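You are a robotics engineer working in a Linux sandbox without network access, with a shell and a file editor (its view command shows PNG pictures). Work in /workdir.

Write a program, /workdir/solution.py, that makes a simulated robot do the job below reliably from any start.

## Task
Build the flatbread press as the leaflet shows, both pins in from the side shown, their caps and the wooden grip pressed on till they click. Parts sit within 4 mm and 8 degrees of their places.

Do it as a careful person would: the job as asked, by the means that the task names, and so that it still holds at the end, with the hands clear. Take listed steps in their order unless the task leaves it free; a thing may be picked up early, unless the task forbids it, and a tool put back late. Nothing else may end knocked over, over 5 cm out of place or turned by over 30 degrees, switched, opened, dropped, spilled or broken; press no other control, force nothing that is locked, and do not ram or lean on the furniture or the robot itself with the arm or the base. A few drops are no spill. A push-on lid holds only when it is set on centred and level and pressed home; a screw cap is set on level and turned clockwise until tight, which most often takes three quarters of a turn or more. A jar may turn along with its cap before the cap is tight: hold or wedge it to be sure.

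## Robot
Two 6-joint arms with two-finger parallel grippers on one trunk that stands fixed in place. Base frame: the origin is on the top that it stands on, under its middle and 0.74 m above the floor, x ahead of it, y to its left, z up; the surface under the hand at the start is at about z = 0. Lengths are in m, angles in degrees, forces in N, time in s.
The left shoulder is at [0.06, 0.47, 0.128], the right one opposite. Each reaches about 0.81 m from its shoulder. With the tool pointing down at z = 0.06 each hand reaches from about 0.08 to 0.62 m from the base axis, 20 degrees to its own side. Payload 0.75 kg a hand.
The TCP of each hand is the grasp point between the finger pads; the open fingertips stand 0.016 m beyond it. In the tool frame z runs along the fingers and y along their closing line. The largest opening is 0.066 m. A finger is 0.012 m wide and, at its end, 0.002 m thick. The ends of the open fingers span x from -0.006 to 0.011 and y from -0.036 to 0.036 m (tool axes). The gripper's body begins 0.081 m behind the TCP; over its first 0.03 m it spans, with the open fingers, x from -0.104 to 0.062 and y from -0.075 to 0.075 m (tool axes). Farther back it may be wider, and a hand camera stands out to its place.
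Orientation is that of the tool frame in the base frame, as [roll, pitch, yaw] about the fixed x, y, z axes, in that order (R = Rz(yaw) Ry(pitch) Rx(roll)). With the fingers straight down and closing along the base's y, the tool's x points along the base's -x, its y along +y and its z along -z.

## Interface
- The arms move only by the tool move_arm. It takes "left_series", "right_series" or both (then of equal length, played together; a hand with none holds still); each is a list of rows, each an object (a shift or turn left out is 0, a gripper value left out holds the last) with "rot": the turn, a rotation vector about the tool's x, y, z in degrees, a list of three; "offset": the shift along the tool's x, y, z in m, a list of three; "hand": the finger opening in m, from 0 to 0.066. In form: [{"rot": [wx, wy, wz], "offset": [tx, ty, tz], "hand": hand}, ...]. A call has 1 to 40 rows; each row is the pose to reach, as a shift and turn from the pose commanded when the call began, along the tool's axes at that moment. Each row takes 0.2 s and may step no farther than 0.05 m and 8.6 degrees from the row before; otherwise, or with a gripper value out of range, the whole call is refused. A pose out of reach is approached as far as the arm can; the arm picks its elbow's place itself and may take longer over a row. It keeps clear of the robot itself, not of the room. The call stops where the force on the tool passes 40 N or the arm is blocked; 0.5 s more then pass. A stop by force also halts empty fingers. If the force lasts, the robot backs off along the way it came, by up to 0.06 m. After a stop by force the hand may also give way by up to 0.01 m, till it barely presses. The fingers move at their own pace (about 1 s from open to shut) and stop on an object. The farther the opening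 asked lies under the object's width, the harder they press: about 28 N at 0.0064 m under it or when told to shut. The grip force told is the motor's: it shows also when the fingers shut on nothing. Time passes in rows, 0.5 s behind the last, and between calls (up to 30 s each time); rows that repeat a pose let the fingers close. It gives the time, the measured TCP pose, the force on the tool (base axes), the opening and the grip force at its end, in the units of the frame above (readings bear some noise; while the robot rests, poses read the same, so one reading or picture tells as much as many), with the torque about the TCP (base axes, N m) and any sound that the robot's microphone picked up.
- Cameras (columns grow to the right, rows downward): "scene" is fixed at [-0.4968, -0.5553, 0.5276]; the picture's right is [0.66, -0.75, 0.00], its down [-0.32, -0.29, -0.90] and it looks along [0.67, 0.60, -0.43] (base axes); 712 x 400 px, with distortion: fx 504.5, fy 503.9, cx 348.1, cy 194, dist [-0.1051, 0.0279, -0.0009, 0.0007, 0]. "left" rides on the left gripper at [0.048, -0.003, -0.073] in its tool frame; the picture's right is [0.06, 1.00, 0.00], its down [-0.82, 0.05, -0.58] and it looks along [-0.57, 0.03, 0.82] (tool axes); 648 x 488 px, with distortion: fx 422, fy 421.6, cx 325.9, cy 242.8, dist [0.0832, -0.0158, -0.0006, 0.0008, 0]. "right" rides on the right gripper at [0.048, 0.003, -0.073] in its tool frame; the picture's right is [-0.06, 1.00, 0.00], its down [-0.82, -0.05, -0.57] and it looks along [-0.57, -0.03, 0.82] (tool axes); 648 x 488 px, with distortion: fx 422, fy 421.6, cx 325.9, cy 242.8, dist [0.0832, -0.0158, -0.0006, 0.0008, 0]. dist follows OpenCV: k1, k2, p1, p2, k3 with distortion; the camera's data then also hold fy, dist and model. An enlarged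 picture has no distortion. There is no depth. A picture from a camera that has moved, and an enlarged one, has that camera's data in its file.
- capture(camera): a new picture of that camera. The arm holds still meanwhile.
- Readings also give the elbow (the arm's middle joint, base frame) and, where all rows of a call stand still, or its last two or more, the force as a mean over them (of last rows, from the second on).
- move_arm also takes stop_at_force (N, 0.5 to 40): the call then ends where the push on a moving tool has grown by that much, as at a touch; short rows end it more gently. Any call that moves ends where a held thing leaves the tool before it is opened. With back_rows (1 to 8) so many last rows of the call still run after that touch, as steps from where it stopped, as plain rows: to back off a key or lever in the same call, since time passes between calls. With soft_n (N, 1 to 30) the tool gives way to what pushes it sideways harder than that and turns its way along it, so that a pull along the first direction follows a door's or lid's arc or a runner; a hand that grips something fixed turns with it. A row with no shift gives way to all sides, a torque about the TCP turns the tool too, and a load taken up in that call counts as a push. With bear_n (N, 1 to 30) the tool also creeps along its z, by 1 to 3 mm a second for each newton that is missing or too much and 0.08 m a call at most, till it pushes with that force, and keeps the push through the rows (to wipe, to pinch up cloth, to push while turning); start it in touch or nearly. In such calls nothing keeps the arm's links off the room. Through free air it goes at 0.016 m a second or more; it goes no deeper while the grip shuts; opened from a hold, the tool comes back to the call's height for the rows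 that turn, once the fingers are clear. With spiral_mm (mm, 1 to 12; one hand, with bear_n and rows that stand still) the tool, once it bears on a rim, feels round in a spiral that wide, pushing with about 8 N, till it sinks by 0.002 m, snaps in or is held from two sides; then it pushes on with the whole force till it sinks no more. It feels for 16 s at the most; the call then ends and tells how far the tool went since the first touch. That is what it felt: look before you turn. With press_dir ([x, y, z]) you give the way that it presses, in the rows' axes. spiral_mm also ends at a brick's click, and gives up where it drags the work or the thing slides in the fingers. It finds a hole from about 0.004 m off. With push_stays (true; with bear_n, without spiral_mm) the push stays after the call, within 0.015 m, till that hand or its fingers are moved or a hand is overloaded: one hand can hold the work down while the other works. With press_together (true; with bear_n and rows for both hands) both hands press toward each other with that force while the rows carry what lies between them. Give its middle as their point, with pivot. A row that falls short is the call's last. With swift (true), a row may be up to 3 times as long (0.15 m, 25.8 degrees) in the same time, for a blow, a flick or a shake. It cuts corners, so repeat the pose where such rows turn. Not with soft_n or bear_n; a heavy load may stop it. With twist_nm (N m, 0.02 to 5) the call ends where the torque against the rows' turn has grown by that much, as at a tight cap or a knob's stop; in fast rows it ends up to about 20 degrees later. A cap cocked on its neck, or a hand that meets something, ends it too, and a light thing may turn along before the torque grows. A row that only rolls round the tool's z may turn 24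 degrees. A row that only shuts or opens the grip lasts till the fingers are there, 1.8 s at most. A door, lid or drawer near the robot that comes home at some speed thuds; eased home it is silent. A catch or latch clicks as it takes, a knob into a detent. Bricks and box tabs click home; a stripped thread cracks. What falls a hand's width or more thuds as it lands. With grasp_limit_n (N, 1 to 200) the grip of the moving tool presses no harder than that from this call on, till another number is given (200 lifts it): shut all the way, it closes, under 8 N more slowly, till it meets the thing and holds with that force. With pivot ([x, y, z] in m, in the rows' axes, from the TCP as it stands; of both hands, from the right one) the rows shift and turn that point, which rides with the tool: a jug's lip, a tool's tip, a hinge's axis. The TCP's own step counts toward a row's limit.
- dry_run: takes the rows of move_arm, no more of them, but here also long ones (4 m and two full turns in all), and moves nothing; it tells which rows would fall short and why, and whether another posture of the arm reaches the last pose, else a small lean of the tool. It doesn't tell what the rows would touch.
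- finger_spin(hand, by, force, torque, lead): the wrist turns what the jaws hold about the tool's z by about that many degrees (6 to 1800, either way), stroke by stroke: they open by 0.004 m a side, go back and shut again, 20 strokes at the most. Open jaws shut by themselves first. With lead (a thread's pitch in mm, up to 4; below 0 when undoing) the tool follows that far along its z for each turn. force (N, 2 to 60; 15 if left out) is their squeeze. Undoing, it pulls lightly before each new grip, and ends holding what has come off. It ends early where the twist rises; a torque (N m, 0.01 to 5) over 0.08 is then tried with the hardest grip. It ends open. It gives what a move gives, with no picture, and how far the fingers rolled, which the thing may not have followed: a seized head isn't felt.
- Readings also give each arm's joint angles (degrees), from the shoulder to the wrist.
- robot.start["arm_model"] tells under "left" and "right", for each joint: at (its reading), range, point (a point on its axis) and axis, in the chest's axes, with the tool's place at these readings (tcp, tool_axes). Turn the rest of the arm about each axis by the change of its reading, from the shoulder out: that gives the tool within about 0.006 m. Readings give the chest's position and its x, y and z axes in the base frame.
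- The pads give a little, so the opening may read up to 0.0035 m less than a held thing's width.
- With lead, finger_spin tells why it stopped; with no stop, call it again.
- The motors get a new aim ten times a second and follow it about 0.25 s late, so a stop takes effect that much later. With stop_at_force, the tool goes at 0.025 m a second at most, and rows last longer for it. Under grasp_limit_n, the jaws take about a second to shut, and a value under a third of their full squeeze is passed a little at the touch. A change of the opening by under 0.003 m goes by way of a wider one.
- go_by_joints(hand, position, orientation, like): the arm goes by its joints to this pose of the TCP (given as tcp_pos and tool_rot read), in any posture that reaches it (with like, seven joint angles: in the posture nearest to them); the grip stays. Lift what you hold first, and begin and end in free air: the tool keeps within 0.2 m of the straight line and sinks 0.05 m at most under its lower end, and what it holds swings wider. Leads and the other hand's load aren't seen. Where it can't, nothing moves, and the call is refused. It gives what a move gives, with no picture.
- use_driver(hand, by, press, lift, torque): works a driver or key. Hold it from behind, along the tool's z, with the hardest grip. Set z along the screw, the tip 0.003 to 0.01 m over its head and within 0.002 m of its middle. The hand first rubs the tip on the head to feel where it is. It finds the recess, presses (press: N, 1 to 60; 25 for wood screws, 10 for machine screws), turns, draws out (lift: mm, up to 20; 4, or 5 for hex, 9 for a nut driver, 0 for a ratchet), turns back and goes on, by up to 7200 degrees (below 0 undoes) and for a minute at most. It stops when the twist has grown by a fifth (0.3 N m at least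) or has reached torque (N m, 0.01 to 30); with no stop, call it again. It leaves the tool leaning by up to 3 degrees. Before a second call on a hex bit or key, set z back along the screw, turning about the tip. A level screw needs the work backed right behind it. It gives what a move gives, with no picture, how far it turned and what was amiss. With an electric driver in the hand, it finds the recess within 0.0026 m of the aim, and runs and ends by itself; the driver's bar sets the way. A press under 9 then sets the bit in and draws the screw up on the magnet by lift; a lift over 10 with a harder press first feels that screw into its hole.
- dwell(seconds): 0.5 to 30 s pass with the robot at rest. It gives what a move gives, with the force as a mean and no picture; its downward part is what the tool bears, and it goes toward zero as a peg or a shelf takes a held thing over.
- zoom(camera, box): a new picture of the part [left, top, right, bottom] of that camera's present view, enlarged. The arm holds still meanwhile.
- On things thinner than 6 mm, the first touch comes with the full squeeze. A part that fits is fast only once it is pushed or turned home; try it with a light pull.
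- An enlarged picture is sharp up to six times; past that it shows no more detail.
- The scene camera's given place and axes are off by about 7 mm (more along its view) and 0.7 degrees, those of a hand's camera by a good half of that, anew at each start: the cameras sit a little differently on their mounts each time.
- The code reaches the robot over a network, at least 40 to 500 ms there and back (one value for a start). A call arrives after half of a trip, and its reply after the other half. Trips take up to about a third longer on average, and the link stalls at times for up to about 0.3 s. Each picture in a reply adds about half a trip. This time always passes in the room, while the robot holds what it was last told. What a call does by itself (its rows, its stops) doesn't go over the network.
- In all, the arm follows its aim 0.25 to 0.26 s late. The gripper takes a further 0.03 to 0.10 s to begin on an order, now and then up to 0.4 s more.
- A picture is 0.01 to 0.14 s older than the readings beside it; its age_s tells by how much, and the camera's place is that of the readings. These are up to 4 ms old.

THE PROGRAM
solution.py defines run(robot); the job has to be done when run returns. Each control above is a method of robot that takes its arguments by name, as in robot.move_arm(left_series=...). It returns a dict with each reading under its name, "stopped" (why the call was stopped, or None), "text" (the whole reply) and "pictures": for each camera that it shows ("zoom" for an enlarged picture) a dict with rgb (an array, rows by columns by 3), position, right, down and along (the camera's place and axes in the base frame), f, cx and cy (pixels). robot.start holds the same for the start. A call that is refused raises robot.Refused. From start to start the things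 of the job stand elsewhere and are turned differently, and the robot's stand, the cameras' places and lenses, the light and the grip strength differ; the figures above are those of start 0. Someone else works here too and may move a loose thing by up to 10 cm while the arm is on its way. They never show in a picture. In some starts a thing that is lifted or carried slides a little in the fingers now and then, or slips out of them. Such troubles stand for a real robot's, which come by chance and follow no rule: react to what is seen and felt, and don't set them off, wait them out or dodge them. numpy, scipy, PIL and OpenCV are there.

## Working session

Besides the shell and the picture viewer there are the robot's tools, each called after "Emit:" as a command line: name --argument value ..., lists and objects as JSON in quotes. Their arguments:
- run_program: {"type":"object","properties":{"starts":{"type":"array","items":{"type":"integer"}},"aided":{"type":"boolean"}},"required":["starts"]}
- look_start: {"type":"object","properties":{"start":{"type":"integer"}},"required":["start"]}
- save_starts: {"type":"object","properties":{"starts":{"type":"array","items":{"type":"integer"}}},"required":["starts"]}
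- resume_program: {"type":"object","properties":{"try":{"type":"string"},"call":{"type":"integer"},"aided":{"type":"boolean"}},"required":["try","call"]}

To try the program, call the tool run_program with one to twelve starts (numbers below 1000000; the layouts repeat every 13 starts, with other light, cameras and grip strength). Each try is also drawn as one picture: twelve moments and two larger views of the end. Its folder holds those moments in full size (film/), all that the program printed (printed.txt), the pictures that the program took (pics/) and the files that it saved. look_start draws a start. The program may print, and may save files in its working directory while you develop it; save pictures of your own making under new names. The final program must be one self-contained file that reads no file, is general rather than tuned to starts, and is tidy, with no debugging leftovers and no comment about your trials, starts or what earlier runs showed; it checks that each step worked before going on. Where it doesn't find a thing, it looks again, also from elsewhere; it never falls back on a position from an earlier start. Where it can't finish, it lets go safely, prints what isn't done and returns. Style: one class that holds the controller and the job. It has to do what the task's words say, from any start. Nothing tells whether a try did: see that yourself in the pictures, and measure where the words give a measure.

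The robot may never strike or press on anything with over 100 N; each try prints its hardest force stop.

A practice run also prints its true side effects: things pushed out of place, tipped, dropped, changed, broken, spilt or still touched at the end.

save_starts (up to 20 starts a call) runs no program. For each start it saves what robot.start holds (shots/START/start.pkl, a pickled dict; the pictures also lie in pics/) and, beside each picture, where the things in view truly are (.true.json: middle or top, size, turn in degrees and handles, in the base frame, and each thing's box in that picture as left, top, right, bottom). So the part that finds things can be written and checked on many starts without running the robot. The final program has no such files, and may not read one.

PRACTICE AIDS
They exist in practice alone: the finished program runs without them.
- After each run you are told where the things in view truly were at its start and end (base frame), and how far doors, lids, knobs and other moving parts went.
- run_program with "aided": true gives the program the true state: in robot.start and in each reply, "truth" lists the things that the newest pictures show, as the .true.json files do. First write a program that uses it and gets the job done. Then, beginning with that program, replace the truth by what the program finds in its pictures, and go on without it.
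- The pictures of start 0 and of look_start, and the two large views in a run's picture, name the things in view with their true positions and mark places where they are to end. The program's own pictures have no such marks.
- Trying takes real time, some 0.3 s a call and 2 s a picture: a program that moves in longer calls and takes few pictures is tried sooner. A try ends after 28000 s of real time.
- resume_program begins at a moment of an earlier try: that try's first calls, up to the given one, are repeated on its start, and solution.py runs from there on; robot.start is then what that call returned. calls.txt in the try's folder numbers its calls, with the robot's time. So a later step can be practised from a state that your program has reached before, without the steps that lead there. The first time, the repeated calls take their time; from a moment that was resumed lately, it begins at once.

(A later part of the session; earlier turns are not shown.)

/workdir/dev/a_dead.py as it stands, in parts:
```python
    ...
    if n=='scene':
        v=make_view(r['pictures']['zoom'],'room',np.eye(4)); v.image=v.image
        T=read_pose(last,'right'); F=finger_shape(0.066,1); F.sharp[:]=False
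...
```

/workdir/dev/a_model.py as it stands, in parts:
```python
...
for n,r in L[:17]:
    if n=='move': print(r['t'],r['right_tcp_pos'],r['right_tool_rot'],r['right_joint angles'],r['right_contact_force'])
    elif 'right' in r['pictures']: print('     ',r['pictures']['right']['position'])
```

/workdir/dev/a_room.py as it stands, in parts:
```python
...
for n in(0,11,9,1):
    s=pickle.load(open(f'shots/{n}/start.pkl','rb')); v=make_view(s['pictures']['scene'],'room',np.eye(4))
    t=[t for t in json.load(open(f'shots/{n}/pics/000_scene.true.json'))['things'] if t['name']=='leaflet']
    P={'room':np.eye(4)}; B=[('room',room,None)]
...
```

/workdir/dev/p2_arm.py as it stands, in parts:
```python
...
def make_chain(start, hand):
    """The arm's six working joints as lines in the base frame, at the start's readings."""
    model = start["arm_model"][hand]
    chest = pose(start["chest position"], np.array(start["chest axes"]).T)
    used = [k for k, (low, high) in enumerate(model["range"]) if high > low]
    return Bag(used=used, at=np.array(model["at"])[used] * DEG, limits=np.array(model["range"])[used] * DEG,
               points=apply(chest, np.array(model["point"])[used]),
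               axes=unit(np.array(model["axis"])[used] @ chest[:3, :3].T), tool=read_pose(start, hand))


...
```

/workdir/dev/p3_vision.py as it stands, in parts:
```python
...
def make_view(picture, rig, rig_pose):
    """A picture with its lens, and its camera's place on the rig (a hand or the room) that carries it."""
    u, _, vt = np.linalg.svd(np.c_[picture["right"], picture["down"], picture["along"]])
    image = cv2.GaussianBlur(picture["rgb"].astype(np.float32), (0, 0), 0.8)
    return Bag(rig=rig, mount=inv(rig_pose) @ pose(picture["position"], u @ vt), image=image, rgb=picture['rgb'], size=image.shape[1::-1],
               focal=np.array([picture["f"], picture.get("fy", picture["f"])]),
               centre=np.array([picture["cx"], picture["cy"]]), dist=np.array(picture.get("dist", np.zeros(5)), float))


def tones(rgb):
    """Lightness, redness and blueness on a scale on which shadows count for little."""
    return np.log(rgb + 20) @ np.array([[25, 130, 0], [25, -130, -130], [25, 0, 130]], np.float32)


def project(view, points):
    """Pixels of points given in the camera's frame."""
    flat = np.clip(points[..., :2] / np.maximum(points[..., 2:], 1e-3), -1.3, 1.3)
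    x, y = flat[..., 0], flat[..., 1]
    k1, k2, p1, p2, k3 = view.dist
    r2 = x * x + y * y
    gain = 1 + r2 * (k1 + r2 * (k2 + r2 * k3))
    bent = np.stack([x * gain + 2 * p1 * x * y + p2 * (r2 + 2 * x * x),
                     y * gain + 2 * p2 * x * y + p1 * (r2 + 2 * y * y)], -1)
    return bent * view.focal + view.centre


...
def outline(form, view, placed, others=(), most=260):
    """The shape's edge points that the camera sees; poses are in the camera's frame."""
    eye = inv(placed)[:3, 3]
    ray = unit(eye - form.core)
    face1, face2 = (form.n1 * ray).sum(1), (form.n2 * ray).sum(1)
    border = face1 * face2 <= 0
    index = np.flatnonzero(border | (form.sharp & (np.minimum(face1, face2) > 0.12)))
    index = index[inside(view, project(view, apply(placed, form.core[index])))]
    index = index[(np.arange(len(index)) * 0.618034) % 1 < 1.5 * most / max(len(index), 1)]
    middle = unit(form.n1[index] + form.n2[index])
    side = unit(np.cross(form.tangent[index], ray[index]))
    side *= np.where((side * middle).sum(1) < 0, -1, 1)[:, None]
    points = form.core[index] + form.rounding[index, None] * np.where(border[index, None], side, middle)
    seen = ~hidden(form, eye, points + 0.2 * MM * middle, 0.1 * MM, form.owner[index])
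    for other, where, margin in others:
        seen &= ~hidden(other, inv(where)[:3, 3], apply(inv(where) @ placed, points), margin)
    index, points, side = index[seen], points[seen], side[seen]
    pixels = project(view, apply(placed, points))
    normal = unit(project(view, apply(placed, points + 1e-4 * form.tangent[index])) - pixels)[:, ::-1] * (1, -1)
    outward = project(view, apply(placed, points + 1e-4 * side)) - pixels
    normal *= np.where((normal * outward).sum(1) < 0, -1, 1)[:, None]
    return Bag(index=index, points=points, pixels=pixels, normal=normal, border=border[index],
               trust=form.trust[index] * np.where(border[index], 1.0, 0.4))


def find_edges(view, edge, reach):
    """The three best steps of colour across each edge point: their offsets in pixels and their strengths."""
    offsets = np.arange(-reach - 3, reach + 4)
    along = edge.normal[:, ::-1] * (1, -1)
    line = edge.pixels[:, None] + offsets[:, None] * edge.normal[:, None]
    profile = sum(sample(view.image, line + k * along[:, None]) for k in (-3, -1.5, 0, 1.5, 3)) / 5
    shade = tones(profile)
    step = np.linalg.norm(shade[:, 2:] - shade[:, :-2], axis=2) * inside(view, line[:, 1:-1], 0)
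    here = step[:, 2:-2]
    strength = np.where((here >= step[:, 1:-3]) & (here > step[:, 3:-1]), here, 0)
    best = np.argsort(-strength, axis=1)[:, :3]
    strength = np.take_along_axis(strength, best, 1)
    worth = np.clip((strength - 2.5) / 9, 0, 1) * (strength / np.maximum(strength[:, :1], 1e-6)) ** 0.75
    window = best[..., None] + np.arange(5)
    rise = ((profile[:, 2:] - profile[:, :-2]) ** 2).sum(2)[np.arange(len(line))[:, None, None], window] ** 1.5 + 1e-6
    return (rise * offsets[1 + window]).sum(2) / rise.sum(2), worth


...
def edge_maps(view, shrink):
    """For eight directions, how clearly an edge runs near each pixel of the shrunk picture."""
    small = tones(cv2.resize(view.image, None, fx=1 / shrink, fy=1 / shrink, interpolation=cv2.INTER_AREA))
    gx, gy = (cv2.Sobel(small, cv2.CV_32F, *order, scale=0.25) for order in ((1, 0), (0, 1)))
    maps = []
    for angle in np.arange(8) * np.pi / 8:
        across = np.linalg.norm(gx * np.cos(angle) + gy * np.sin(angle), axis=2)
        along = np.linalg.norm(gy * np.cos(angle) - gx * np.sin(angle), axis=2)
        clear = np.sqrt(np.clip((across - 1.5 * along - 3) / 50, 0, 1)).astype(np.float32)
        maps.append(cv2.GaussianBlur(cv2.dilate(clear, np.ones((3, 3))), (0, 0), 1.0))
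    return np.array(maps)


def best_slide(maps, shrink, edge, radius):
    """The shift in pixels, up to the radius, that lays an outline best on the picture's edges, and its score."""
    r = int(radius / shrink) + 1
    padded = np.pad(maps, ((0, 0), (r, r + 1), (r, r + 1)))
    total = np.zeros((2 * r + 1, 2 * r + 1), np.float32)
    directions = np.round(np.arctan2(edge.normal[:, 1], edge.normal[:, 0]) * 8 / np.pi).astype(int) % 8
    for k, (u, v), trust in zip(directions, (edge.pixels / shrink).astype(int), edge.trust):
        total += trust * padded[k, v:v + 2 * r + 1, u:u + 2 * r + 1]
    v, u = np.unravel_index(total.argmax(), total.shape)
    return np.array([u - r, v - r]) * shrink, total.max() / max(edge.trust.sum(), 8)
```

View /tmp/m.png

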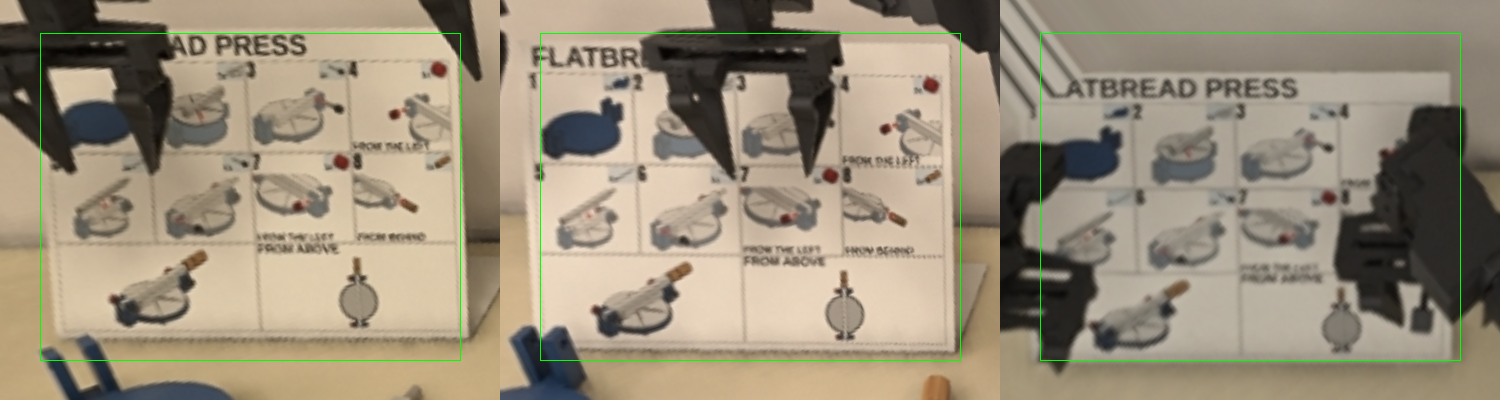

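```bash
cd /workdir; mkdir -p old; cp dev/p*.py old/; mkdir -p src
cat > src/a_geom.py <<'E'
"""Builds the flatbread press with two arms, guided by shapes fitted to the camera pictures."""
from itertools import accumulate, product
from types import SimpleNamespace as Bag

import cv2
import numpy as np
from scipy.optimize import least_squares
from scipy.spatial import ConvexHull
from scipy.spatial.transform import Rotation

MM = 0.001
DEG = np.pi / 180
EYE = np.eye(4)
inv = np.linalg.inv
norm = np.linalg.norm


# ---------------------------------------------------------------- poses

def pose(position=(0, 0, 0), rotation=np.eye(3)):
    T = np.eye(4)
    T[:3, :3], T[:3, 3] = rotation, position
    return T


def shift(x=0.0, y=0.0, z=0.0):
    """A shift given in millimetres."""
    return pose((x * MM, y * MM, z * MM))


def turn(axis, degrees):
    return from_twist(np.eye(6)[3 + "xyz".index(axis)] * degrees * DEG)


def on_table(x, y, yaw, z=0.0):
    return pose((x, y, z)) @ turn("z", yaw)


def pointing(heading, tilt=0):
    """The tool with its camera facing the heading and its fingers down, leaning ahead by the tilt."""
    return turn("z", heading) @ turn("y", 180 - tilt)


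def apply(T, points):
    return np.asarray(points, float) @ T[..., :3, :3].swapaxes(-1, -2) + (T[:3, 3] if T.ndim == 2 else T[:, None, :3, 3])


def from_twist(v):
    return pose(v[:3], cv2.Rodrigues(np.array(v[3:], float))[0])


def to_twist(T):
    return np.concatenate([T[..., :3, 3], Rotation.from_matrix(T[..., :3, :3]).as_rotvec()], -1)


def apart(A, B):
    """Distance in millimetres and angle in degrees between two poses."""
    twist = to_twist(inv(A) @ B)
    return norm(twist[..., :3], axis=-1) / MM, norm(twist[..., 3:], axis=-1) / DEG


def adjoint(T):
    R = T[:3, :3]
    return np.block([[R, np.cross(T[:3, 3], R.T).T], [np.zeros((3, 3)), R]])


def yaw_of(T):
    return np.arctan2(T[1, 0], T[0, 0]) / DEG


def wrap(degrees):
    return (degrees + 180) % 360 - 180


def unit(v):
    return v / (norm(v, axis=-1, keepdims=True) + 1e-12)


def spread(mm, degrees):
    """Six standard deviations of a pose, from millimetres and degrees."""
    return np.r_[np.ones(3) * mm * MM, np.ones(3) * degrees * DEG]


# ---------------------------------------------------------------- shapes (given in mm)

def solid(points, rounding=0.0, trust=1.0):
    """A convex body: its planes, and its edges with the normals of the faces beside them."""
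    points = np.asarray(points, float) * MM
    hull = ConvexHull(points)
    normals, edges = hull.equations[:, :3], {}
    for i, (corners, neighbours) in enumerate(zip(hull.simplices, hull.neighbors)):
        for k, j in enumerate(neighbours):
            if i < j and normals[i] @ normals[j] < 0.99999:
                a, b = sorted(np.delete(corners, k))
                edges[a, b] = np.r_[points[a], points[b], normals[i], normals[j]]
    first = np.unique(hull.equations.round(5) + 0.0, axis=0, return_index=True)[1]
    return Bag(points=points, planes=hull.equations[first], rounding=rounding * MM, trust=trust,
               edges=np.array([edges[k] for k in sorted(edges)]))


def block(xs, ys, zs, rounding=0.5, trust=1.0):
    return solid(list(product(xs, ys, zs)), rounding, trust)


def lathe(profile, sides, axis="x", trust=1.0):
    """A round or polygonal body from (place along the axis, radius) pairs."""
    angles = (np.arange(sides) + 0.5) * 2 * np.pi / sides
    points = np.array([(h, r * np.cos(a), r * np.sin(a)) for h, r in profile for a in angles])
    return solid(points if axis == "x" else points[:, [1, 2, 0]], trust=trust)


def rod(a, b, radius):
    u, v = np.linalg.svd([np.subtract(b, a)])[2][1:]
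    return solid([end + radius * (u * np.cos(t) + v * np.sin(t)) for end in (a, b) for t in np.arange(10) * np.pi / 5])


def line(points, normal, trust):
    """Edges that lie in a flat face."""
    points = np.asarray(points, float) * MM
    return Bag(edges=np.c_[points[:-1], points[1:], np.tile(normal, (len(points) - 1, 2))], rounding=0.0, trust=trust, planes=None)


def rim(centre, normal, radius, sides=24):
    """The mouth of a level hole."""
    angles = (np.arange(sides + 1) + 0.5)[:, None] * 2 * np.pi / sides
    return line(centre + radius * (np.cos(angles) * np.cross(normal, (0, 0, 1)) + np.sin(angles) * (0, 0, 1)), normal, 0.6)


def shape(*pieces, spacing=0.97):
    """Joins solids and lines into one shape with points strewn along all its edges."""
    rows = []
    for k, piece in enumerate(pieces):
        for a, b, n1, n2 in piece.edges.reshape(-1, 4, 3):
            count = int(norm(b - a) / (spacing * MM)) + 1
            along = (np.arange(count)[:, None] + 0.5) / count
            rest = np.r_[unit(b - a), n1, n2, piece.rounding, piece.trust, k, piece.planes is None]
            rows.append(np.c_[a + along * (b - a), np.tile(rest, (count, 1))])
    rows = np.vstack(rows)
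    n1, n2 = rows[:, 6:9], rows[:, 9:12]
    bend = (n1 * n2).sum(1)
    solids = [(k, piece) for k, piece in enumerate(pieces) if piece.planes is not None]
    skin = np.vstack([piece.points for _, piece in solids] + [rows[:, :3]])
    return Bag(core=rows[:, :3] - rows[:, 12:13] * (n1 + n2) / (1 + bend[:, None]), tangent=rows[:, 3:6], n1=n1, n2=n2,
               rounding=rows[:, 12], trust=rows[:, 13], owner=rows[:, 14], sharp=(bend < 0.8) | (rows[:, 15] > 0),
               solids=solids, skin=skin[np.unique(np.floor(skin / (9 * MM)), axis=0, return_index=True)[1]])


def gap(form, placed, points, far=0.04):
    """How far each point lies outside the placed shape, up to a distance that counts as far."""
    local, result = apply(inv(placed), points), np.full(len(points), far)
    close = np.flatnonzero(((local > form.skin.min(0) - far) & (local < form.skin.max(0) + far)).all(1))
    for _, piece in form.solids:
        box = np.maximum(piece.points.min(0) - local[close], local[close] - piece.points.max(0)).max(1)
        near = close[box < far]
        result[near] = np.minimum(result[near], np.maximum(
            box[box < far], (local[near] @ piece.planes[:, :3].T + piece.planes[:, 3]).max(1)))
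    return result


def hidden(form, eye, points, margin=0.0, owner=None):
    """Which of the points (in the shape's frame) lie behind one of its solids."""
    result = np.zeros(len(points), bool)
    for k, piece in form.solids:
        start = piece.planes[:, :3] @ eye + piece.planes[:, 3] - margin
        slope = (points - eye) @ piece.planes[:, :3].T
        crossing = -start / np.where(np.abs(slope) < 1e-12, 1e-12, slope)
        enter = np.where(slope < 0, crossing, 0).max(1)
        leave = np.where(slope < 0, 1, crossing).min(1)
        result |= (enter < np.minimum(leave, 1)) & (True if owner is None else owner != k)
    return result
E
cat > src/b_parts.py <<'E'


# ---------------------------------------------------------------- the parts and the robot (mm)
# Each part's x is its working direction: to the low fork, the lug, the peg, the tip or the bore's mouth.

FORK, CHEEK = 96.8, 19.9
LOW_HOLE, HIGH_HOLE, LUG_HOLE = 34.7, 54.1, 14.7
PEG_ROOT, PEG_END, PIN_TIP = 209.4, 235.4, 62.0


def base_shape():
    pieces = [lathe([(8, 78), (10, 80), (18, 80), (20, 78)], 72, "z", trust=0.6)]
    for end, height in ((1, LOW_HOLE), (-1, HIGH_HOLE)):
        pieces.append(block((end * 70, end * 108), (-15.7, 15.7), (8.5, 18), trust=0.3))
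        for side in (1, -1):
            pieces.append(block((end * 85, end * 108.6), (side * 9, side * CHEEK), (8, height + 11.8)))
            pieces.append(rim((end * FORK, side * CHEEK, height), (0, side, 0), 4.5))
    return shape(*pieces)


def plate_shape():
    return shape(lathe([(0, 76), (4.9, 76)], 72, "z"), block((-50.3, 106.8), (-8, 8), (3, 26)),
                 *[rim((FORK, 8 * side, LUG_HOLE), (0, side, 0), 4.5) for side in (1, -1)])


def lever_shape():
    return shape(block((-10.6, PEG_ROOT), (-8, 8), (-8, 8)),
                 lathe([(PEG_ROOT, 3.7), (PEG_ROOT + 1.4, 5.1), (PEG_END - 1.4, 5.1), (PEG_END, 3.7)], 32),
                 *[rim((0, 8 * side, 0), (0, side, 0), 4.6) for side in (1, -1)])


def pin_shape():
    return shape(lathe([(-8, 8.6), (-6.6, 10), (6.6, 10), (8, 8.6)], 32),
                 lathe([(8, 2.8), (9, 3.8), (PIN_TIP - 1, 3.8), (PIN_TIP, 2.8)], 32))


def socket_shape(half, groove, radius, bore, chamfer):
    """An eight-sided cap or grip: a solid piece and a bored piece with a groove between them."""
    pieces = [lathe([(a, radius - c), (a + c, radius), (b - c, radius), (b, radius - c)], 8)
              for a, b, c in ((-half, groove, chamfer), (groove, half, 0.7))]
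    return shape(*pieces, rim((half, 0, 0), (1, 0, 0), bore, 8))


def on_leaflet(across, up):
    """A point of the printed face, from its lower edge's middle; the leaflet's x points to its back."""
    return up * np.cos(60 * DEG), across, 3 + up * np.sin(60 * DEG)


def leaflet_shape():
    rules = [((-200, up), (200, up)) for up in (94, 181, 268)] + [((0, 8), (0, 94))]
    rules += [((across, 94), (across, 268)) for across in (-100, 0, 100)]
    rules += [((-210, 0), (210, 0), (210, 300), (-210, 300), (-210, 0))]
    stand = [(x, y, z) for y in (-210, 210) for x, z in ((2, 0), (152, 262), (193, 0))]
    normal = (-np.sin(60 * DEG), 0, np.cos(60 * DEG))
    return shape(solid(stand, trust=0.0), *[line([on_leaflet(*p) for p in rule], normal, 1.0) for rule in rules], spacing=9)


def finger_pieces(side, opening):
    """One finger and its knuckle at an opening in millimetres, in the tool's frame."""
    tip = [(x, side * (opening / 2 + y), 16) for x in (-3.9, 6) for y in (-0.1, 1.8)]
    root = [(x, side * (opening / 2 + y), -45) for x in (-26.6, 18) for y in (6.3, 29)]
    knuckle = [(x, side * (opening / 2 + y), z) for y in (9, 45) for x, z in ((16, -33), (25, -45), (25, -70), (0, -70))]
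    return solid(tip + root), solid(knuckle, trust=0.0)


@lru_cache(maxsize=200)
def finger_shape(opening, spacing=8):
    return shape(*finger_pieces(1, opening), *finger_pieces(-1, opening), spacing=spacing)


def stand_shape(chains):
    """The trunk with its mast, and the feet of the arms."""
    feet = [rod((x, y, 0), (x, y, top), radius) for x, y in (chain.points[0, :2] / MM for chain in chains)
            for top, radius in ((15, 122), (80, 74), (150, 56))]
    return shape(rod((0, 0, 0), (0, 0, 42), 52), rod((0, 0, 0), (0, 0, 110), 37), rod((0, 0, 100), (-135, 0, 600), 22),
                 *feet, spacing=50)


GRIPPER = shape(block((-26, 26), (-75, 75), (-100, -70)), block((-104, -48), (-24, 24), (-140, -100)),
                block((38, 62), (-11, 11), (-92, -66)), block((-40, 22), (-24, 24), (-150, -100)),
                block((-22, 22), (-36, 36), (-225, -150)), spacing=14)

# level: height of the part's origin on the table; middle: of its bulk; width: between the fingers;
# colour: bounds of its tones against the table's; area: bounds of its patch seen from above, in mm².
KINDS = {
    "base": Bag(form=base_shape(), level=0, middle=(0, 0, 20), width=39.8),
    "plate": Bag(form=plate_shape(), level=0, middle=(3, 0, 8), width=16),
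    "lever": Bag(form=lever_shape(), level=8, middle=(110, 0, 0), width=16),
    "pin": Bag(form=pin_shape(), level=16, middle=(0, 0, 0), width=20),
    "cap": Bag(form=socket_shape(9, -2.2, 10.55, 4.45, 0.6), level=9.75, middle=(0, 0, 0), width=19.5),
    "grip": Bag(form=socket_shape(34, 6.6, 13, 5.75, 1.4), level=12, middle=(0, 0, 0), width=24),
    "leaflet": Bag(form=leaflet_shape(), level=0),
}


def kind(name):
    return KINDS[name.split()[-1]]
E
sed -i 's/^from itertools import/from functools import lru_cache\nfrom itertools import/' src/a_geom.py
cat > src/c_arm.py <<'E'


# ---------------------------------------------------------------- arm kinematics

def read_pose(reply, hand):
    return pose(reply[hand + "_tcp_pos"], Rotation.from_euler("xyz", reply[hand + "_tool_rot"], degrees=True).as_matrix())


def make_chain(start, hand):
    """The arm's six working joints as lines in the base frame, at the start's readings."""
    model = start["arm_model"][hand]
    chest = pose(start["chest position"], np.array(start["chest axes"]).T)
    used = [k for k, (low, high) in enumerate(model["range"]) if high > low]
    points = apply(chest, np.array(model["point"])[used])
    axes = unit(np.array(model["axis"])[used] @ chest[:3, :3].T)
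    twists = np.zeros((6, 4, 4))
    twists[:, :3, :3], twists[:, :3, 3] = np.cross(np.eye(3), axes[:, None]), np.cross(points, axes)
    bones = [(k, shape(rod(points[k] / MM, points[end] / MM, 38), spacing=25)) for k, end in ((1, 2), (2, 4))]
    return Bag(used=used, at=np.array(model["at"])[used] * DEG, limits=np.array(model["range"])[used].T * DEG,
               points=points, axes=axes, twists=twists, bones=bones, tool=read_pose(start, hand))


def forward(chain, joints):
    """The tool's pose and the motion of each link, for one set of joint angles or many."""
    angle = (joints - chain.at)[..., None, None]
    steps = EYE + np.sin(angle) * chain.twists + (1 - np.cos(angle)) * (chain.twists @ chain.twists)
    links = np.array(list(accumulate(np.moveaxis(steps, -3, 0), np.matmul)))
    return links[5] @ chain.tool, links


def jacobian(chain, joints):
    """The tool's twist, in its own axes, for a turn of each joint."""
    tool, links = forward(chain, joints)
    local = np.moveaxis(inv(tool) @ links, 0, -3)
    axes, points = ((local[..., :3, :3] @ v[..., None])[..., 0] for v in (chain.axes, chain.points))
    return np.concatenate([np.cross(points + local[..., :3, 3], axes), axes], -1).swapaxes(-1, -2)


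def solve_joints(chain, goals, joints):
    """Joint angles near the given ones that put the tool at each goal, and whether they do."""
    joints = joints + np.zeros(goals.shape[:-2] + (6,))
    for _ in range(16):
        error = to_twist(inv(forward(chain, joints)[0]) @ goals)
        found = np.abs(error).max(-1) < 2e-5
        if found.all():
            break
        J = jacobian(chain, joints)
        step = np.linalg.solve(J.swapaxes(-1, -2) @ J + 1e-6 * np.eye(6), J.swapaxes(-1, -2) @ error[..., None])[..., 0]
        joints = joints + step / np.maximum(1, np.abs(step).max(-1, keepdims=True) / 0.3)
    return joints, found


def first_guess(chain, goals):
    """An elbow-up posture turned toward each goal."""
    joints = np.tile(np.array([0, 0, 80, 0, 100, 0]) * DEG, (len(goals), 1))
    wrist = apply(goals @ inv(chain.tool), chain.points[4:5])[:, 0] - chain.points[0]
    joints[:, 0] = np.arctan2(wrist[:, 1], wrist[:, 0]) * chain.axes[0, 2]
    rest = inv(forward(chain, joints)[0]) @ goals
    joints[:, 5] = np.arctan2(rest[:, 1, 0] - rest[:, 0, 1], rest[:, 0, 0] + rest[:, 1, 1]) * (chain.axes[5] @ chain.tool[:3, 2])
    return joints


def freedom(chain, joints):
    """Degrees left to the nearest joint limit, or to a stretched elbow or wrist."""
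    low, high = chain.limits + np.array([[0, 0, 18, 75, 0, 0], [0, 0, 0, -75, 0, 0]]) * DEG
    low[4] = 12 * DEG
    return np.minimum(joints - low, high - joints).min(-1) / DEG
E
cat > src/d_vision.py <<'E'


# ---------------------------------------------------------------- pictures

def camera_pose(picture):
    u, _, vt = np.linalg.svd(np.c_[picture["right"], picture["down"], picture["along"]])
    return pose(picture["position"], u @ vt)


def make_view(picture, rig, mount, **more):
    """A picture with its lens, and its camera's place on the rig (a hand or the room) that carries it."""
    image = cv2.GaussianBlur(picture["rgb"].astype(np.float32), (0, 0), 0.8)
    return Bag(rig=rig, mount=mount, image=image, size=image.shape[1::-1],
               focal=np.array([picture["f"], picture.get("fy", picture["f"])]),
               centre=np.array([picture["cx"], picture["cy"]]), dist=np.array(picture.get("dist", np.zeros(5)), float), **more)


def tones(rgb):
    """Lightness, redness and blueness on a scale on which shadows count for little."""
    return np.log(rgb + 20) @ np.array([[25, 130, 0], [25, -130, -130], [25, 0, 130]], np.float32)


def project(view, points):
    """Pixels of points given in the camera's frame."""
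    flat = np.clip(points[..., :2] / np.maximum(points[..., 2:], 1e-3), -1.3, 1.3)
    x, y = flat[..., 0], flat[..., 1]
    k1, k2, p1, p2, k3 = view.dist
    r2 = x * x + y * y
    gain = 1 + r2 * (k1 + r2 * (k2 + r2 * k3))
    bent = np.stack([x * gain + 2 * p1 * x * y + p2 * (r2 + 2 * x * x),
                     y * gain + 2 * p2 * x * y + p1 * (r2 + 2 * y * y)], -1)
    return bent * view.focal + view.centre


def onto_level(view, camera, pixels, height):
    """Where the rays through the pixels meet a level plane, and how far that is from the camera."""
    flat = cv2.undistortPoints(((np.reshape(pixels, (-1, 2)) - view.centre) / view.focal)[:, None], np.eye(3), view.dist)[:, 0]
    rays = np.c_[flat, np.ones(len(flat))] @ camera[:3, :3].T
    depth = (camera[2, 3] - height) / np.maximum(-rays[:, 2], 0.05)
    return camera[:3, 3] + rays * depth[:, None], depth


def inside(view, pixels, margin=3):
    return ((pixels > margin) & (pixels < np.array(view.size) - 1 - margin)).all(-1)


def sample(image, pixels):
    pixels = np.asarray(pixels, np.float32)
    return cv2.remap(image, pixels[..., 0], pixels[..., 1], cv2.INTER_LINEAR, borderMode=cv2.BORDER_REPLICATE)


def outline(form, view, placed, others=(), most=260):
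    """The shape's edge points that the camera sees; poses are in the camera's frame."""
    eye = inv(placed)[:3, 3]
    ray = unit(eye - form.core)
    face1, face2 = (form.n1 * ray).sum(1), (form.n2 * ray).sum(1)
    border = face1 * face2 <= 0
    index = np.flatnonzero((border | (form.sharp & (np.minimum(face1, face2) > 0.12))) & (form.trust > 0))
    index = index[inside(view, project(view, apply(placed, form.core[index])))]
    index = index[(np.arange(len(index)) * 0.618034) % 1 < 1.5 * most / max(len(index), 1)]
    middle = unit(form.n1[index] + form.n2[index])
    side = unit(np.cross(form.tangent[index], ray[index]))
    side *= np.where((side * middle).sum(1) < 0, -1, 1)[:, None]
    points = form.core[index] + form.rounding[index, None] * np.where(border[index, None], side, middle)
    seen = ~hidden(form, eye, points + 0.2 * MM * middle, 0.1 * MM, form.owner[index])
    for other, where, margin in others:
        seen &= ~hidden(other, inv(where)[:3, 3], apply(inv(where) @ placed, points), margin)
    index, points, side = index[seen], points[seen], side[seen]
    pixels = project(view, apply(placed, points))
    normal = unit(project(view, apply(placed, points + 1e-4 * form.tangent[index])) - pixels)[:, ::-1] * (1, -1)
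    return Bag(points=points, pixels=pixels, normal=normal, trust=form.trust[index] * np.where(border[index], 1.0, 0.4))


def find_edges(view, edge, reach):
    """The three best steps of colour across each edge point: their offsets in pixels and their strengths."""
    offsets = np.arange(-reach - 3, reach + 4)
    along = edge.normal[:, ::-1] * (1, -1)
    across = edge.pixels[:, None] + offsets[:, None] * edge.normal[:, None]
    profile = sum(sample(view.image, across + k * along[:, None]) for k in (-3, -1.5, 0, 1.5, 3)) / 5
    shade = tones(profile)
    step = norm(shade[:, 2:] - shade[:, :-2], axis=2) * inside(view, across[:, 1:-1], 0)
    here = step[:, 2:-2]
    strength = np.where((here >= step[:, 1:-3]) & (here > step[:, 3:-1]), here, 0)
    best = np.argsort(-strength, axis=1)[:, :3]
    strength = np.take_along_axis(strength, best, 1)
    worth = np.clip((strength - 2.5) / 9, 0, 1) * (strength / np.maximum(strength[:, :1], 1e-6)) ** 0.75
    window = best[..., None] + np.arange(5)
    rise = ((profile[:, 2:] - profile[:, :-2]) ** 2).sum(2)[np.arange(len(across))[:, None, None], window] ** 1.5 + 1e-6
    return (rise * offsets[1 + window]).sum(2) / rise.sum(2), worth


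def fit_poses(poses, views, ties, reaches):
    """Moves the named poses till the edges of each view's bodies lie on those in its picture.

    A view's bodies are (pose name, shape, margin); one with a margin only hides others.
    ties: (name, parent name or None, expected pose in the parent, spread).
    reaches: how far to look for an edge in each round, in mm.
    Gives the poses, each body's share of matched edge points, and the covariance.
    """
    poses, column = dict(poses), {name: 6 * k for k, name in enumerate(poses)}
    for reach_mm in reaches:
        groups = []
        for view in views:
            camera = inv(poses[view.rig] @ view.mount)
            for body in view.bodies:
                name, form, margin = body
                if margin is not None:
                    continue
                others = [(b[1], camera @ poses[b[0]], b[2] or 0.3 * MM) for b in view.bodies if b is not body]
                edge = outline(form, view, camera @ poses[name], others)
                if len(edge.points) > 5:
                    scale = view.focal[0] * MM / np.median(apply(camera @ poses[name], edge.points)[:, 2])
                    reach = int(np.clip(reach_mm * scale, 3, 70))
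                    groups.append((view, name, edge, scale, reach, *find_edges(view, edge, reach)))
        for narrow in (0.6, 0.4, 0.25, 0.17):
            H, g = np.zeros((6 * len(poses),) * 2), np.zeros(6 * len(poses))
            matched = {name: np.zeros(2) for name in poses}
            for view, name, edge, scale, reach, offsets, worth in groups:
                placed = inv(poses[view.rig] @ view.mount) @ poses[name]
                points = apply(placed, edge.points)
                miss = offsets - ((project(view, points) - edge.pixels) * edge.normal).sum(1)[:, None]
                noise = np.hypot(0.4, 0.12 * scale)
                weight = worth / (1 + (miss / max(narrow * reach, 1.5 * noise)) ** 2) ** 2
                pick = np.arange(len(miss)), weight.argmax(1)
                matched[name] += edge.trust @ ((worth[pick] > 0.15) & (np.abs(miss[pick]) < 3 * noise)), edge.trust.sum()
                weight = weight[pick] * edge.trust * min(1, 60 / len(miss)) / noise ** 2
                pull = np.c_[edge.normal, -(edge.normal * points[:, :2]).sum(1) / points[:, 2]] * view.focal[0] / points[:, 2:]
                J = np.zeros((len(miss), len(g)))
                for key, frame, sign in ((name, placed, 1), (view.rig, inv(view.mount), -1)):
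                    local = pull @ frame[:3, :3]
                    J[:, column[key]:column[key] + 6] += sign * np.c_[local, np.cross(apply(inv(frame), points), local)]
                H += J.T @ (J * weight[:, None])
                g += J.T @ (weight * miss[pick])
            for name, parent, expected, sigma in ties:
                relative = inv(poses[parent]) @ poses[name] if parent else poses[name]
                J = np.zeros((6, len(g)))
                J[:, column[name]:column[name] + 6] = np.eye(6)
                if parent:
                    J[:, column[parent]:column[parent] + 6] = -adjoint(inv(relative))
                error = inv(expected) @ relative
                J[:3] = error[:3, :3] @ J[:3]
                H += J.T @ (J / sigma[:, None] ** 2)
                g -= J.T @ (to_twist(error) / sigma ** 2)
            step = np.linalg.solve(H, g)
            poses = {name: T @ from_twist(step[column[name]:column[name] + 6]) for name, T in poses.items()}
    covariance = inv(H)
    return Bag(poses=poses, match={name: hits / max(total, 8) for name, (hits, total) in matched.items()},
               covariance={name: covariance[k:k + 6, k:k + 6] for name, k in column.items()})


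def edge_maps(view, shrink):
    """For eight directions, how clearly an edge runs near each pixel of the shrunk picture."""
    small = tones(cv2.resize(view.image, None, fx=1 / shrink, fy=1 / shrink, interpolation=cv2.INTER_AREA))
    gx, gy = (cv2.Sobel(small, cv2.CV_32F, *order, scale=0.25) for order in ((1, 0), (0, 1)))
    maps = []
    for angle in np.arange(8) * np.pi / 8:
        across = norm(gx * np.cos(angle) + gy * np.sin(angle), axis=2)
        along = norm(gy * np.cos(angle) - gx * np.sin(angle), axis=2)
        clear = np.sqrt(np.clip((across - 1.5 * along - 3) / 50, 0, 1)).astype(np.float32)
        maps.append(cv2.GaussianBlur(cv2.dilate(clear, np.ones((3, 3))), (0, 0), 1.0))
    return np.array(maps)


def direction_bins(normal):
    return np.round(np.arctan2(normal[..., 1], normal[..., 0]) * 8 / np.pi).astype(int) % 8


def best_slide(maps, shrink, edge, radius):
    """The shift in pixels, up to the radius, that lays an outline best on the picture's edges, and its score."""
    r = int(radius / shrink) + 1
    padded = np.pad(maps, ((0, 0), (r, r + 1), (r, r + 1)))
    total = np.zeros((2 * r + 1, 2 * r + 1), np.float32)
    for k, (u, v), trust in zip(direction_bins(edge.normal), (edge.pixels / shrink).astype(int), edge.trust):
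        total += trust * padded[k, v:v + 2 * r + 1, u:u + 2 * r + 1]
    v, u = np.unravel_index(total.argmax(), total.shape)
    return np.array([u - r, v - r]) * shrink, total.max() / max(edge.trust.sum(), 8)
E
cat > /tmp/t.py <<'E'
import pickle,json,time
for f in 'a_geom b_parts c_arm d_vision'.split(): exec(open(f'/workdir/src/{f}.py').read())
exec(open('/workdir/dev/dbg.py').read())
def find_leaflet(view):
    form=KINDS['leaflet'].form; pick=np.flatnonzero(form.trust>0)[::4]
    maps=edge_maps(view,1.5); maps=np.maximum(maps-0.5*np.roll(maps,4,0),0); toc=inv(view.mount)
    def best(xs,ys,yaws):
        spots=np.array(list(product(xs,ys,[0]))); out=[]
        for yaw in yaws:
            T=turn('z',yaw); ok=spots[unit(spots-view.mount[:3,3]*(1,1,0))@T[:3,0]>0.2]
            if not len(ok): continue
            pix=project(view,apply(toc,ok[:,None]+apply(T,form.core[pick])))
            mid=ok.mean(0); t=project(view,apply(toc,mid+apply(T,form.core[pick]+0.001*form.tangent[pick])))-project(view,apply(toc,mid+apply(T,form.core[pick])))
            u,v=np.clip(pix/1.5,0,np.array(maps.shape[:0:-1])-1).astype(int).T
            s=(maps[direction_bins(t[:,::-1]*(1,-1))[:,None],v,u]*inside(view,pix).T).mean(0)
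            out.append((s.max(),*ok[s.argmax(),:2],yaw))
        return sorted(out,reverse=True)
    o=best(np.arange(-.3,.6,.012),np.arange(-.3,.3,.012),np.arange(0,360,5))
    o2=sorted([best(x+np.arange(-5,6)*.004,y+np.arange(-5,6)*.004,yaw+np.arange(-3,4,1.5))[0] for _,x,y,yaw in o[:6]],reverse=True)
    return o2[0],o2
ims=[]
for n in range(13):
    s=pickle.load(open(f'shots/{n}/start.pkl','rb')); p=s['pictures']['scene']; v=make_view(p,'room',camera_pose(p),bodies=[('l',KINDS['leaflet'].form,None)])
    t0=time.time(); (sc,x,y,yaw),o=find_leaflet(v)
    t=[t for t in json.load(open(f'shots/{n}/pics/000_scene.true.json'))['things'] if t['name']=='leaflet']
    print(n,np.round([sc,x,y,yaw],3),[((on_table(*q['centre'][:2],q['yaw']+90)@shift(-96))[:2,3].round(3),q['yaw']+90) for q in t],np.round([q[0] for q in o],2),round(time.time()-t0,1))
    ims.append(draw(v,{'room':EYE,'l':on_table(x,y,yaw)}))
sheet(ims,4,w=420)
E
cat > dev/dbg.py <<'E'
import pickle,json,time,sys,os
np.set_printoptions(suppress=True,linewidth=200,precision=3)
def draw(view,poses,up=1):
    im=cv2.resize((255*(np.clip(view.image,0,255)/255)**0.75).astype(np.uint8),None,fx=up,fy=up,interpolation=cv2.INTER_CUBIC)
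    cam=inv(poses[view.rig]@view.mount); cols=[(0,255,0),(255,0,255),(0,255,255),(255,255,0),(255,128,0)]; k=0
    for body in view.bodies:
        n,f,m=body
        if m is not None: continue
        e=outline(f,view,cam@poses[n],[(b[1],cam@poses[b[0]],b[2] or 0.0003) for b in view.bodies if b is not body],most=400)
        for p in e.pixels:
            cv2.circle(im,tuple(int(round(c*16)) for c in (p+0.5)*up-0.5),12,cols[k%5],-1,cv2.LINE_AA,4)
        k+=1
    return im
def sheet(ims,cols,path='/tmp/m.png',w=None):
    if w: ims=[cv2.resize(i,(w,int(i.shape[0]*w/i.shape[1])),interpolation=cv2.INTER_AREA) for i in ims]
    h=max(i.shape[0] for i in ims); w=max(i.shape[1] for i in ims)
    W=np.zeros((h*((len(ims)+cols-1)//cols),w*cols,3),np.uint8)
    for k,i in enumerate(ims): W[k//cols*h:k//cols*h+i.shape[0],k%cols*w:k%cols*w+i.shape[1]]=i
    cv2.imwrite(path,W[...,::-1])
def true_poses(things):
    out=[]
    for t in things or []:
        k={'press base':'base','press plate':'plate','press lever':'lever','hinge pin':'pin','pin cap':'cap','wooden grip':'grip','leaflet':'leaflet'}.get(t['name'])
        if not k: continue
        c=np.array(t['centre']); T=on_table(c[0],c[1],t['yaw']+(-90 if k in('cap','grip') else 90),c[2])
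        out.append((k,T@{'base':shift(0,0,-33),'plate':shift(-15.4,0,-13),'lever':shift(-112.4),'pin':shift(-27),'leaflet':shift(-96,0,-133)}.get(k,EYE)))
    return out
def fmt(T):
    e=Rotation.from_matrix(T[:3,:3]).as_euler('xyz',degrees=True); return '[%.1f %.1f %.1f | %.1f %.1f %.1f]'%(*T[:3,3]*1000,*e)
E
python3 /tmp/t.py
```

```text
0 [  0.358   0.464   0.016 356.5  ] [(array([0.405, 0.007]), -1.0)] [0.36 0.35 0.34 0.31 0.3  0.26] 1.1
1 [  0.34   -0.056   0.08  180.   ] [] [0.34 0.34 0.33 0.33 0.32 0.32] 1.0
2 [  0.304  -0.22   -0.116 180.   ] [] [0.3  0.3  0.29 0.29 0.28 0.28] 1.1
3 [0.32  0.464 0.032 0.   ] [] [0.32 0.31 0.31 0.28 0.26 0.25] 1.0
4 [  0.372   0.34   -0.068 352.   ] [(array([ 0.338, -0.075]), -8.0)] [0.37 0.37 0.35 0.34 0.33 0.33] 1.1
5 [ 0.393  0.356 -0.06   2.   ] [(array([ 0.337, -0.07 ]), 2.0)] [0.39 0.39 0.36 0.36 0.34 0.31] 1.1
6 [  0.319   0.104   0.004 180.   ] [] [0.32 0.31 0.31 0.31 0.3  0.29] 1.1
7 [ 0.301  0.396 -0.1    3.   ] [(array([ 0.389, -0.085]), 5.0)] [0.3  0.3  0.28 0.27 0.27 0.25] 1.1
8 [  0.304  -0.088  -0.04  181.5  ] [] [0.3  0.3  0.28 0.28 0.25 0.25] 1.1
9 [0.303 0.416 0.016 1.5  ] [(array([0.417, 0.01 ]), 2.0)] [0.3  0.3  0.29 0.25 0.23 0.22] 1.0
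10 [  0.329  -0.128   0.06  188.5  ] [] [0.33 0.33 0.32 0.27 0.26 0.26] 1.0
11 [  0.374  -0.124   0.148 178.5  ] [] [0.37 0.37 0.35 0.31 0.31 0.3 ] 1.0
12 [  0.312   0.116  -0.2   163.5  ] [] [0.31 0.3  0.29 0.29 0.29 0.28] 1.1
```

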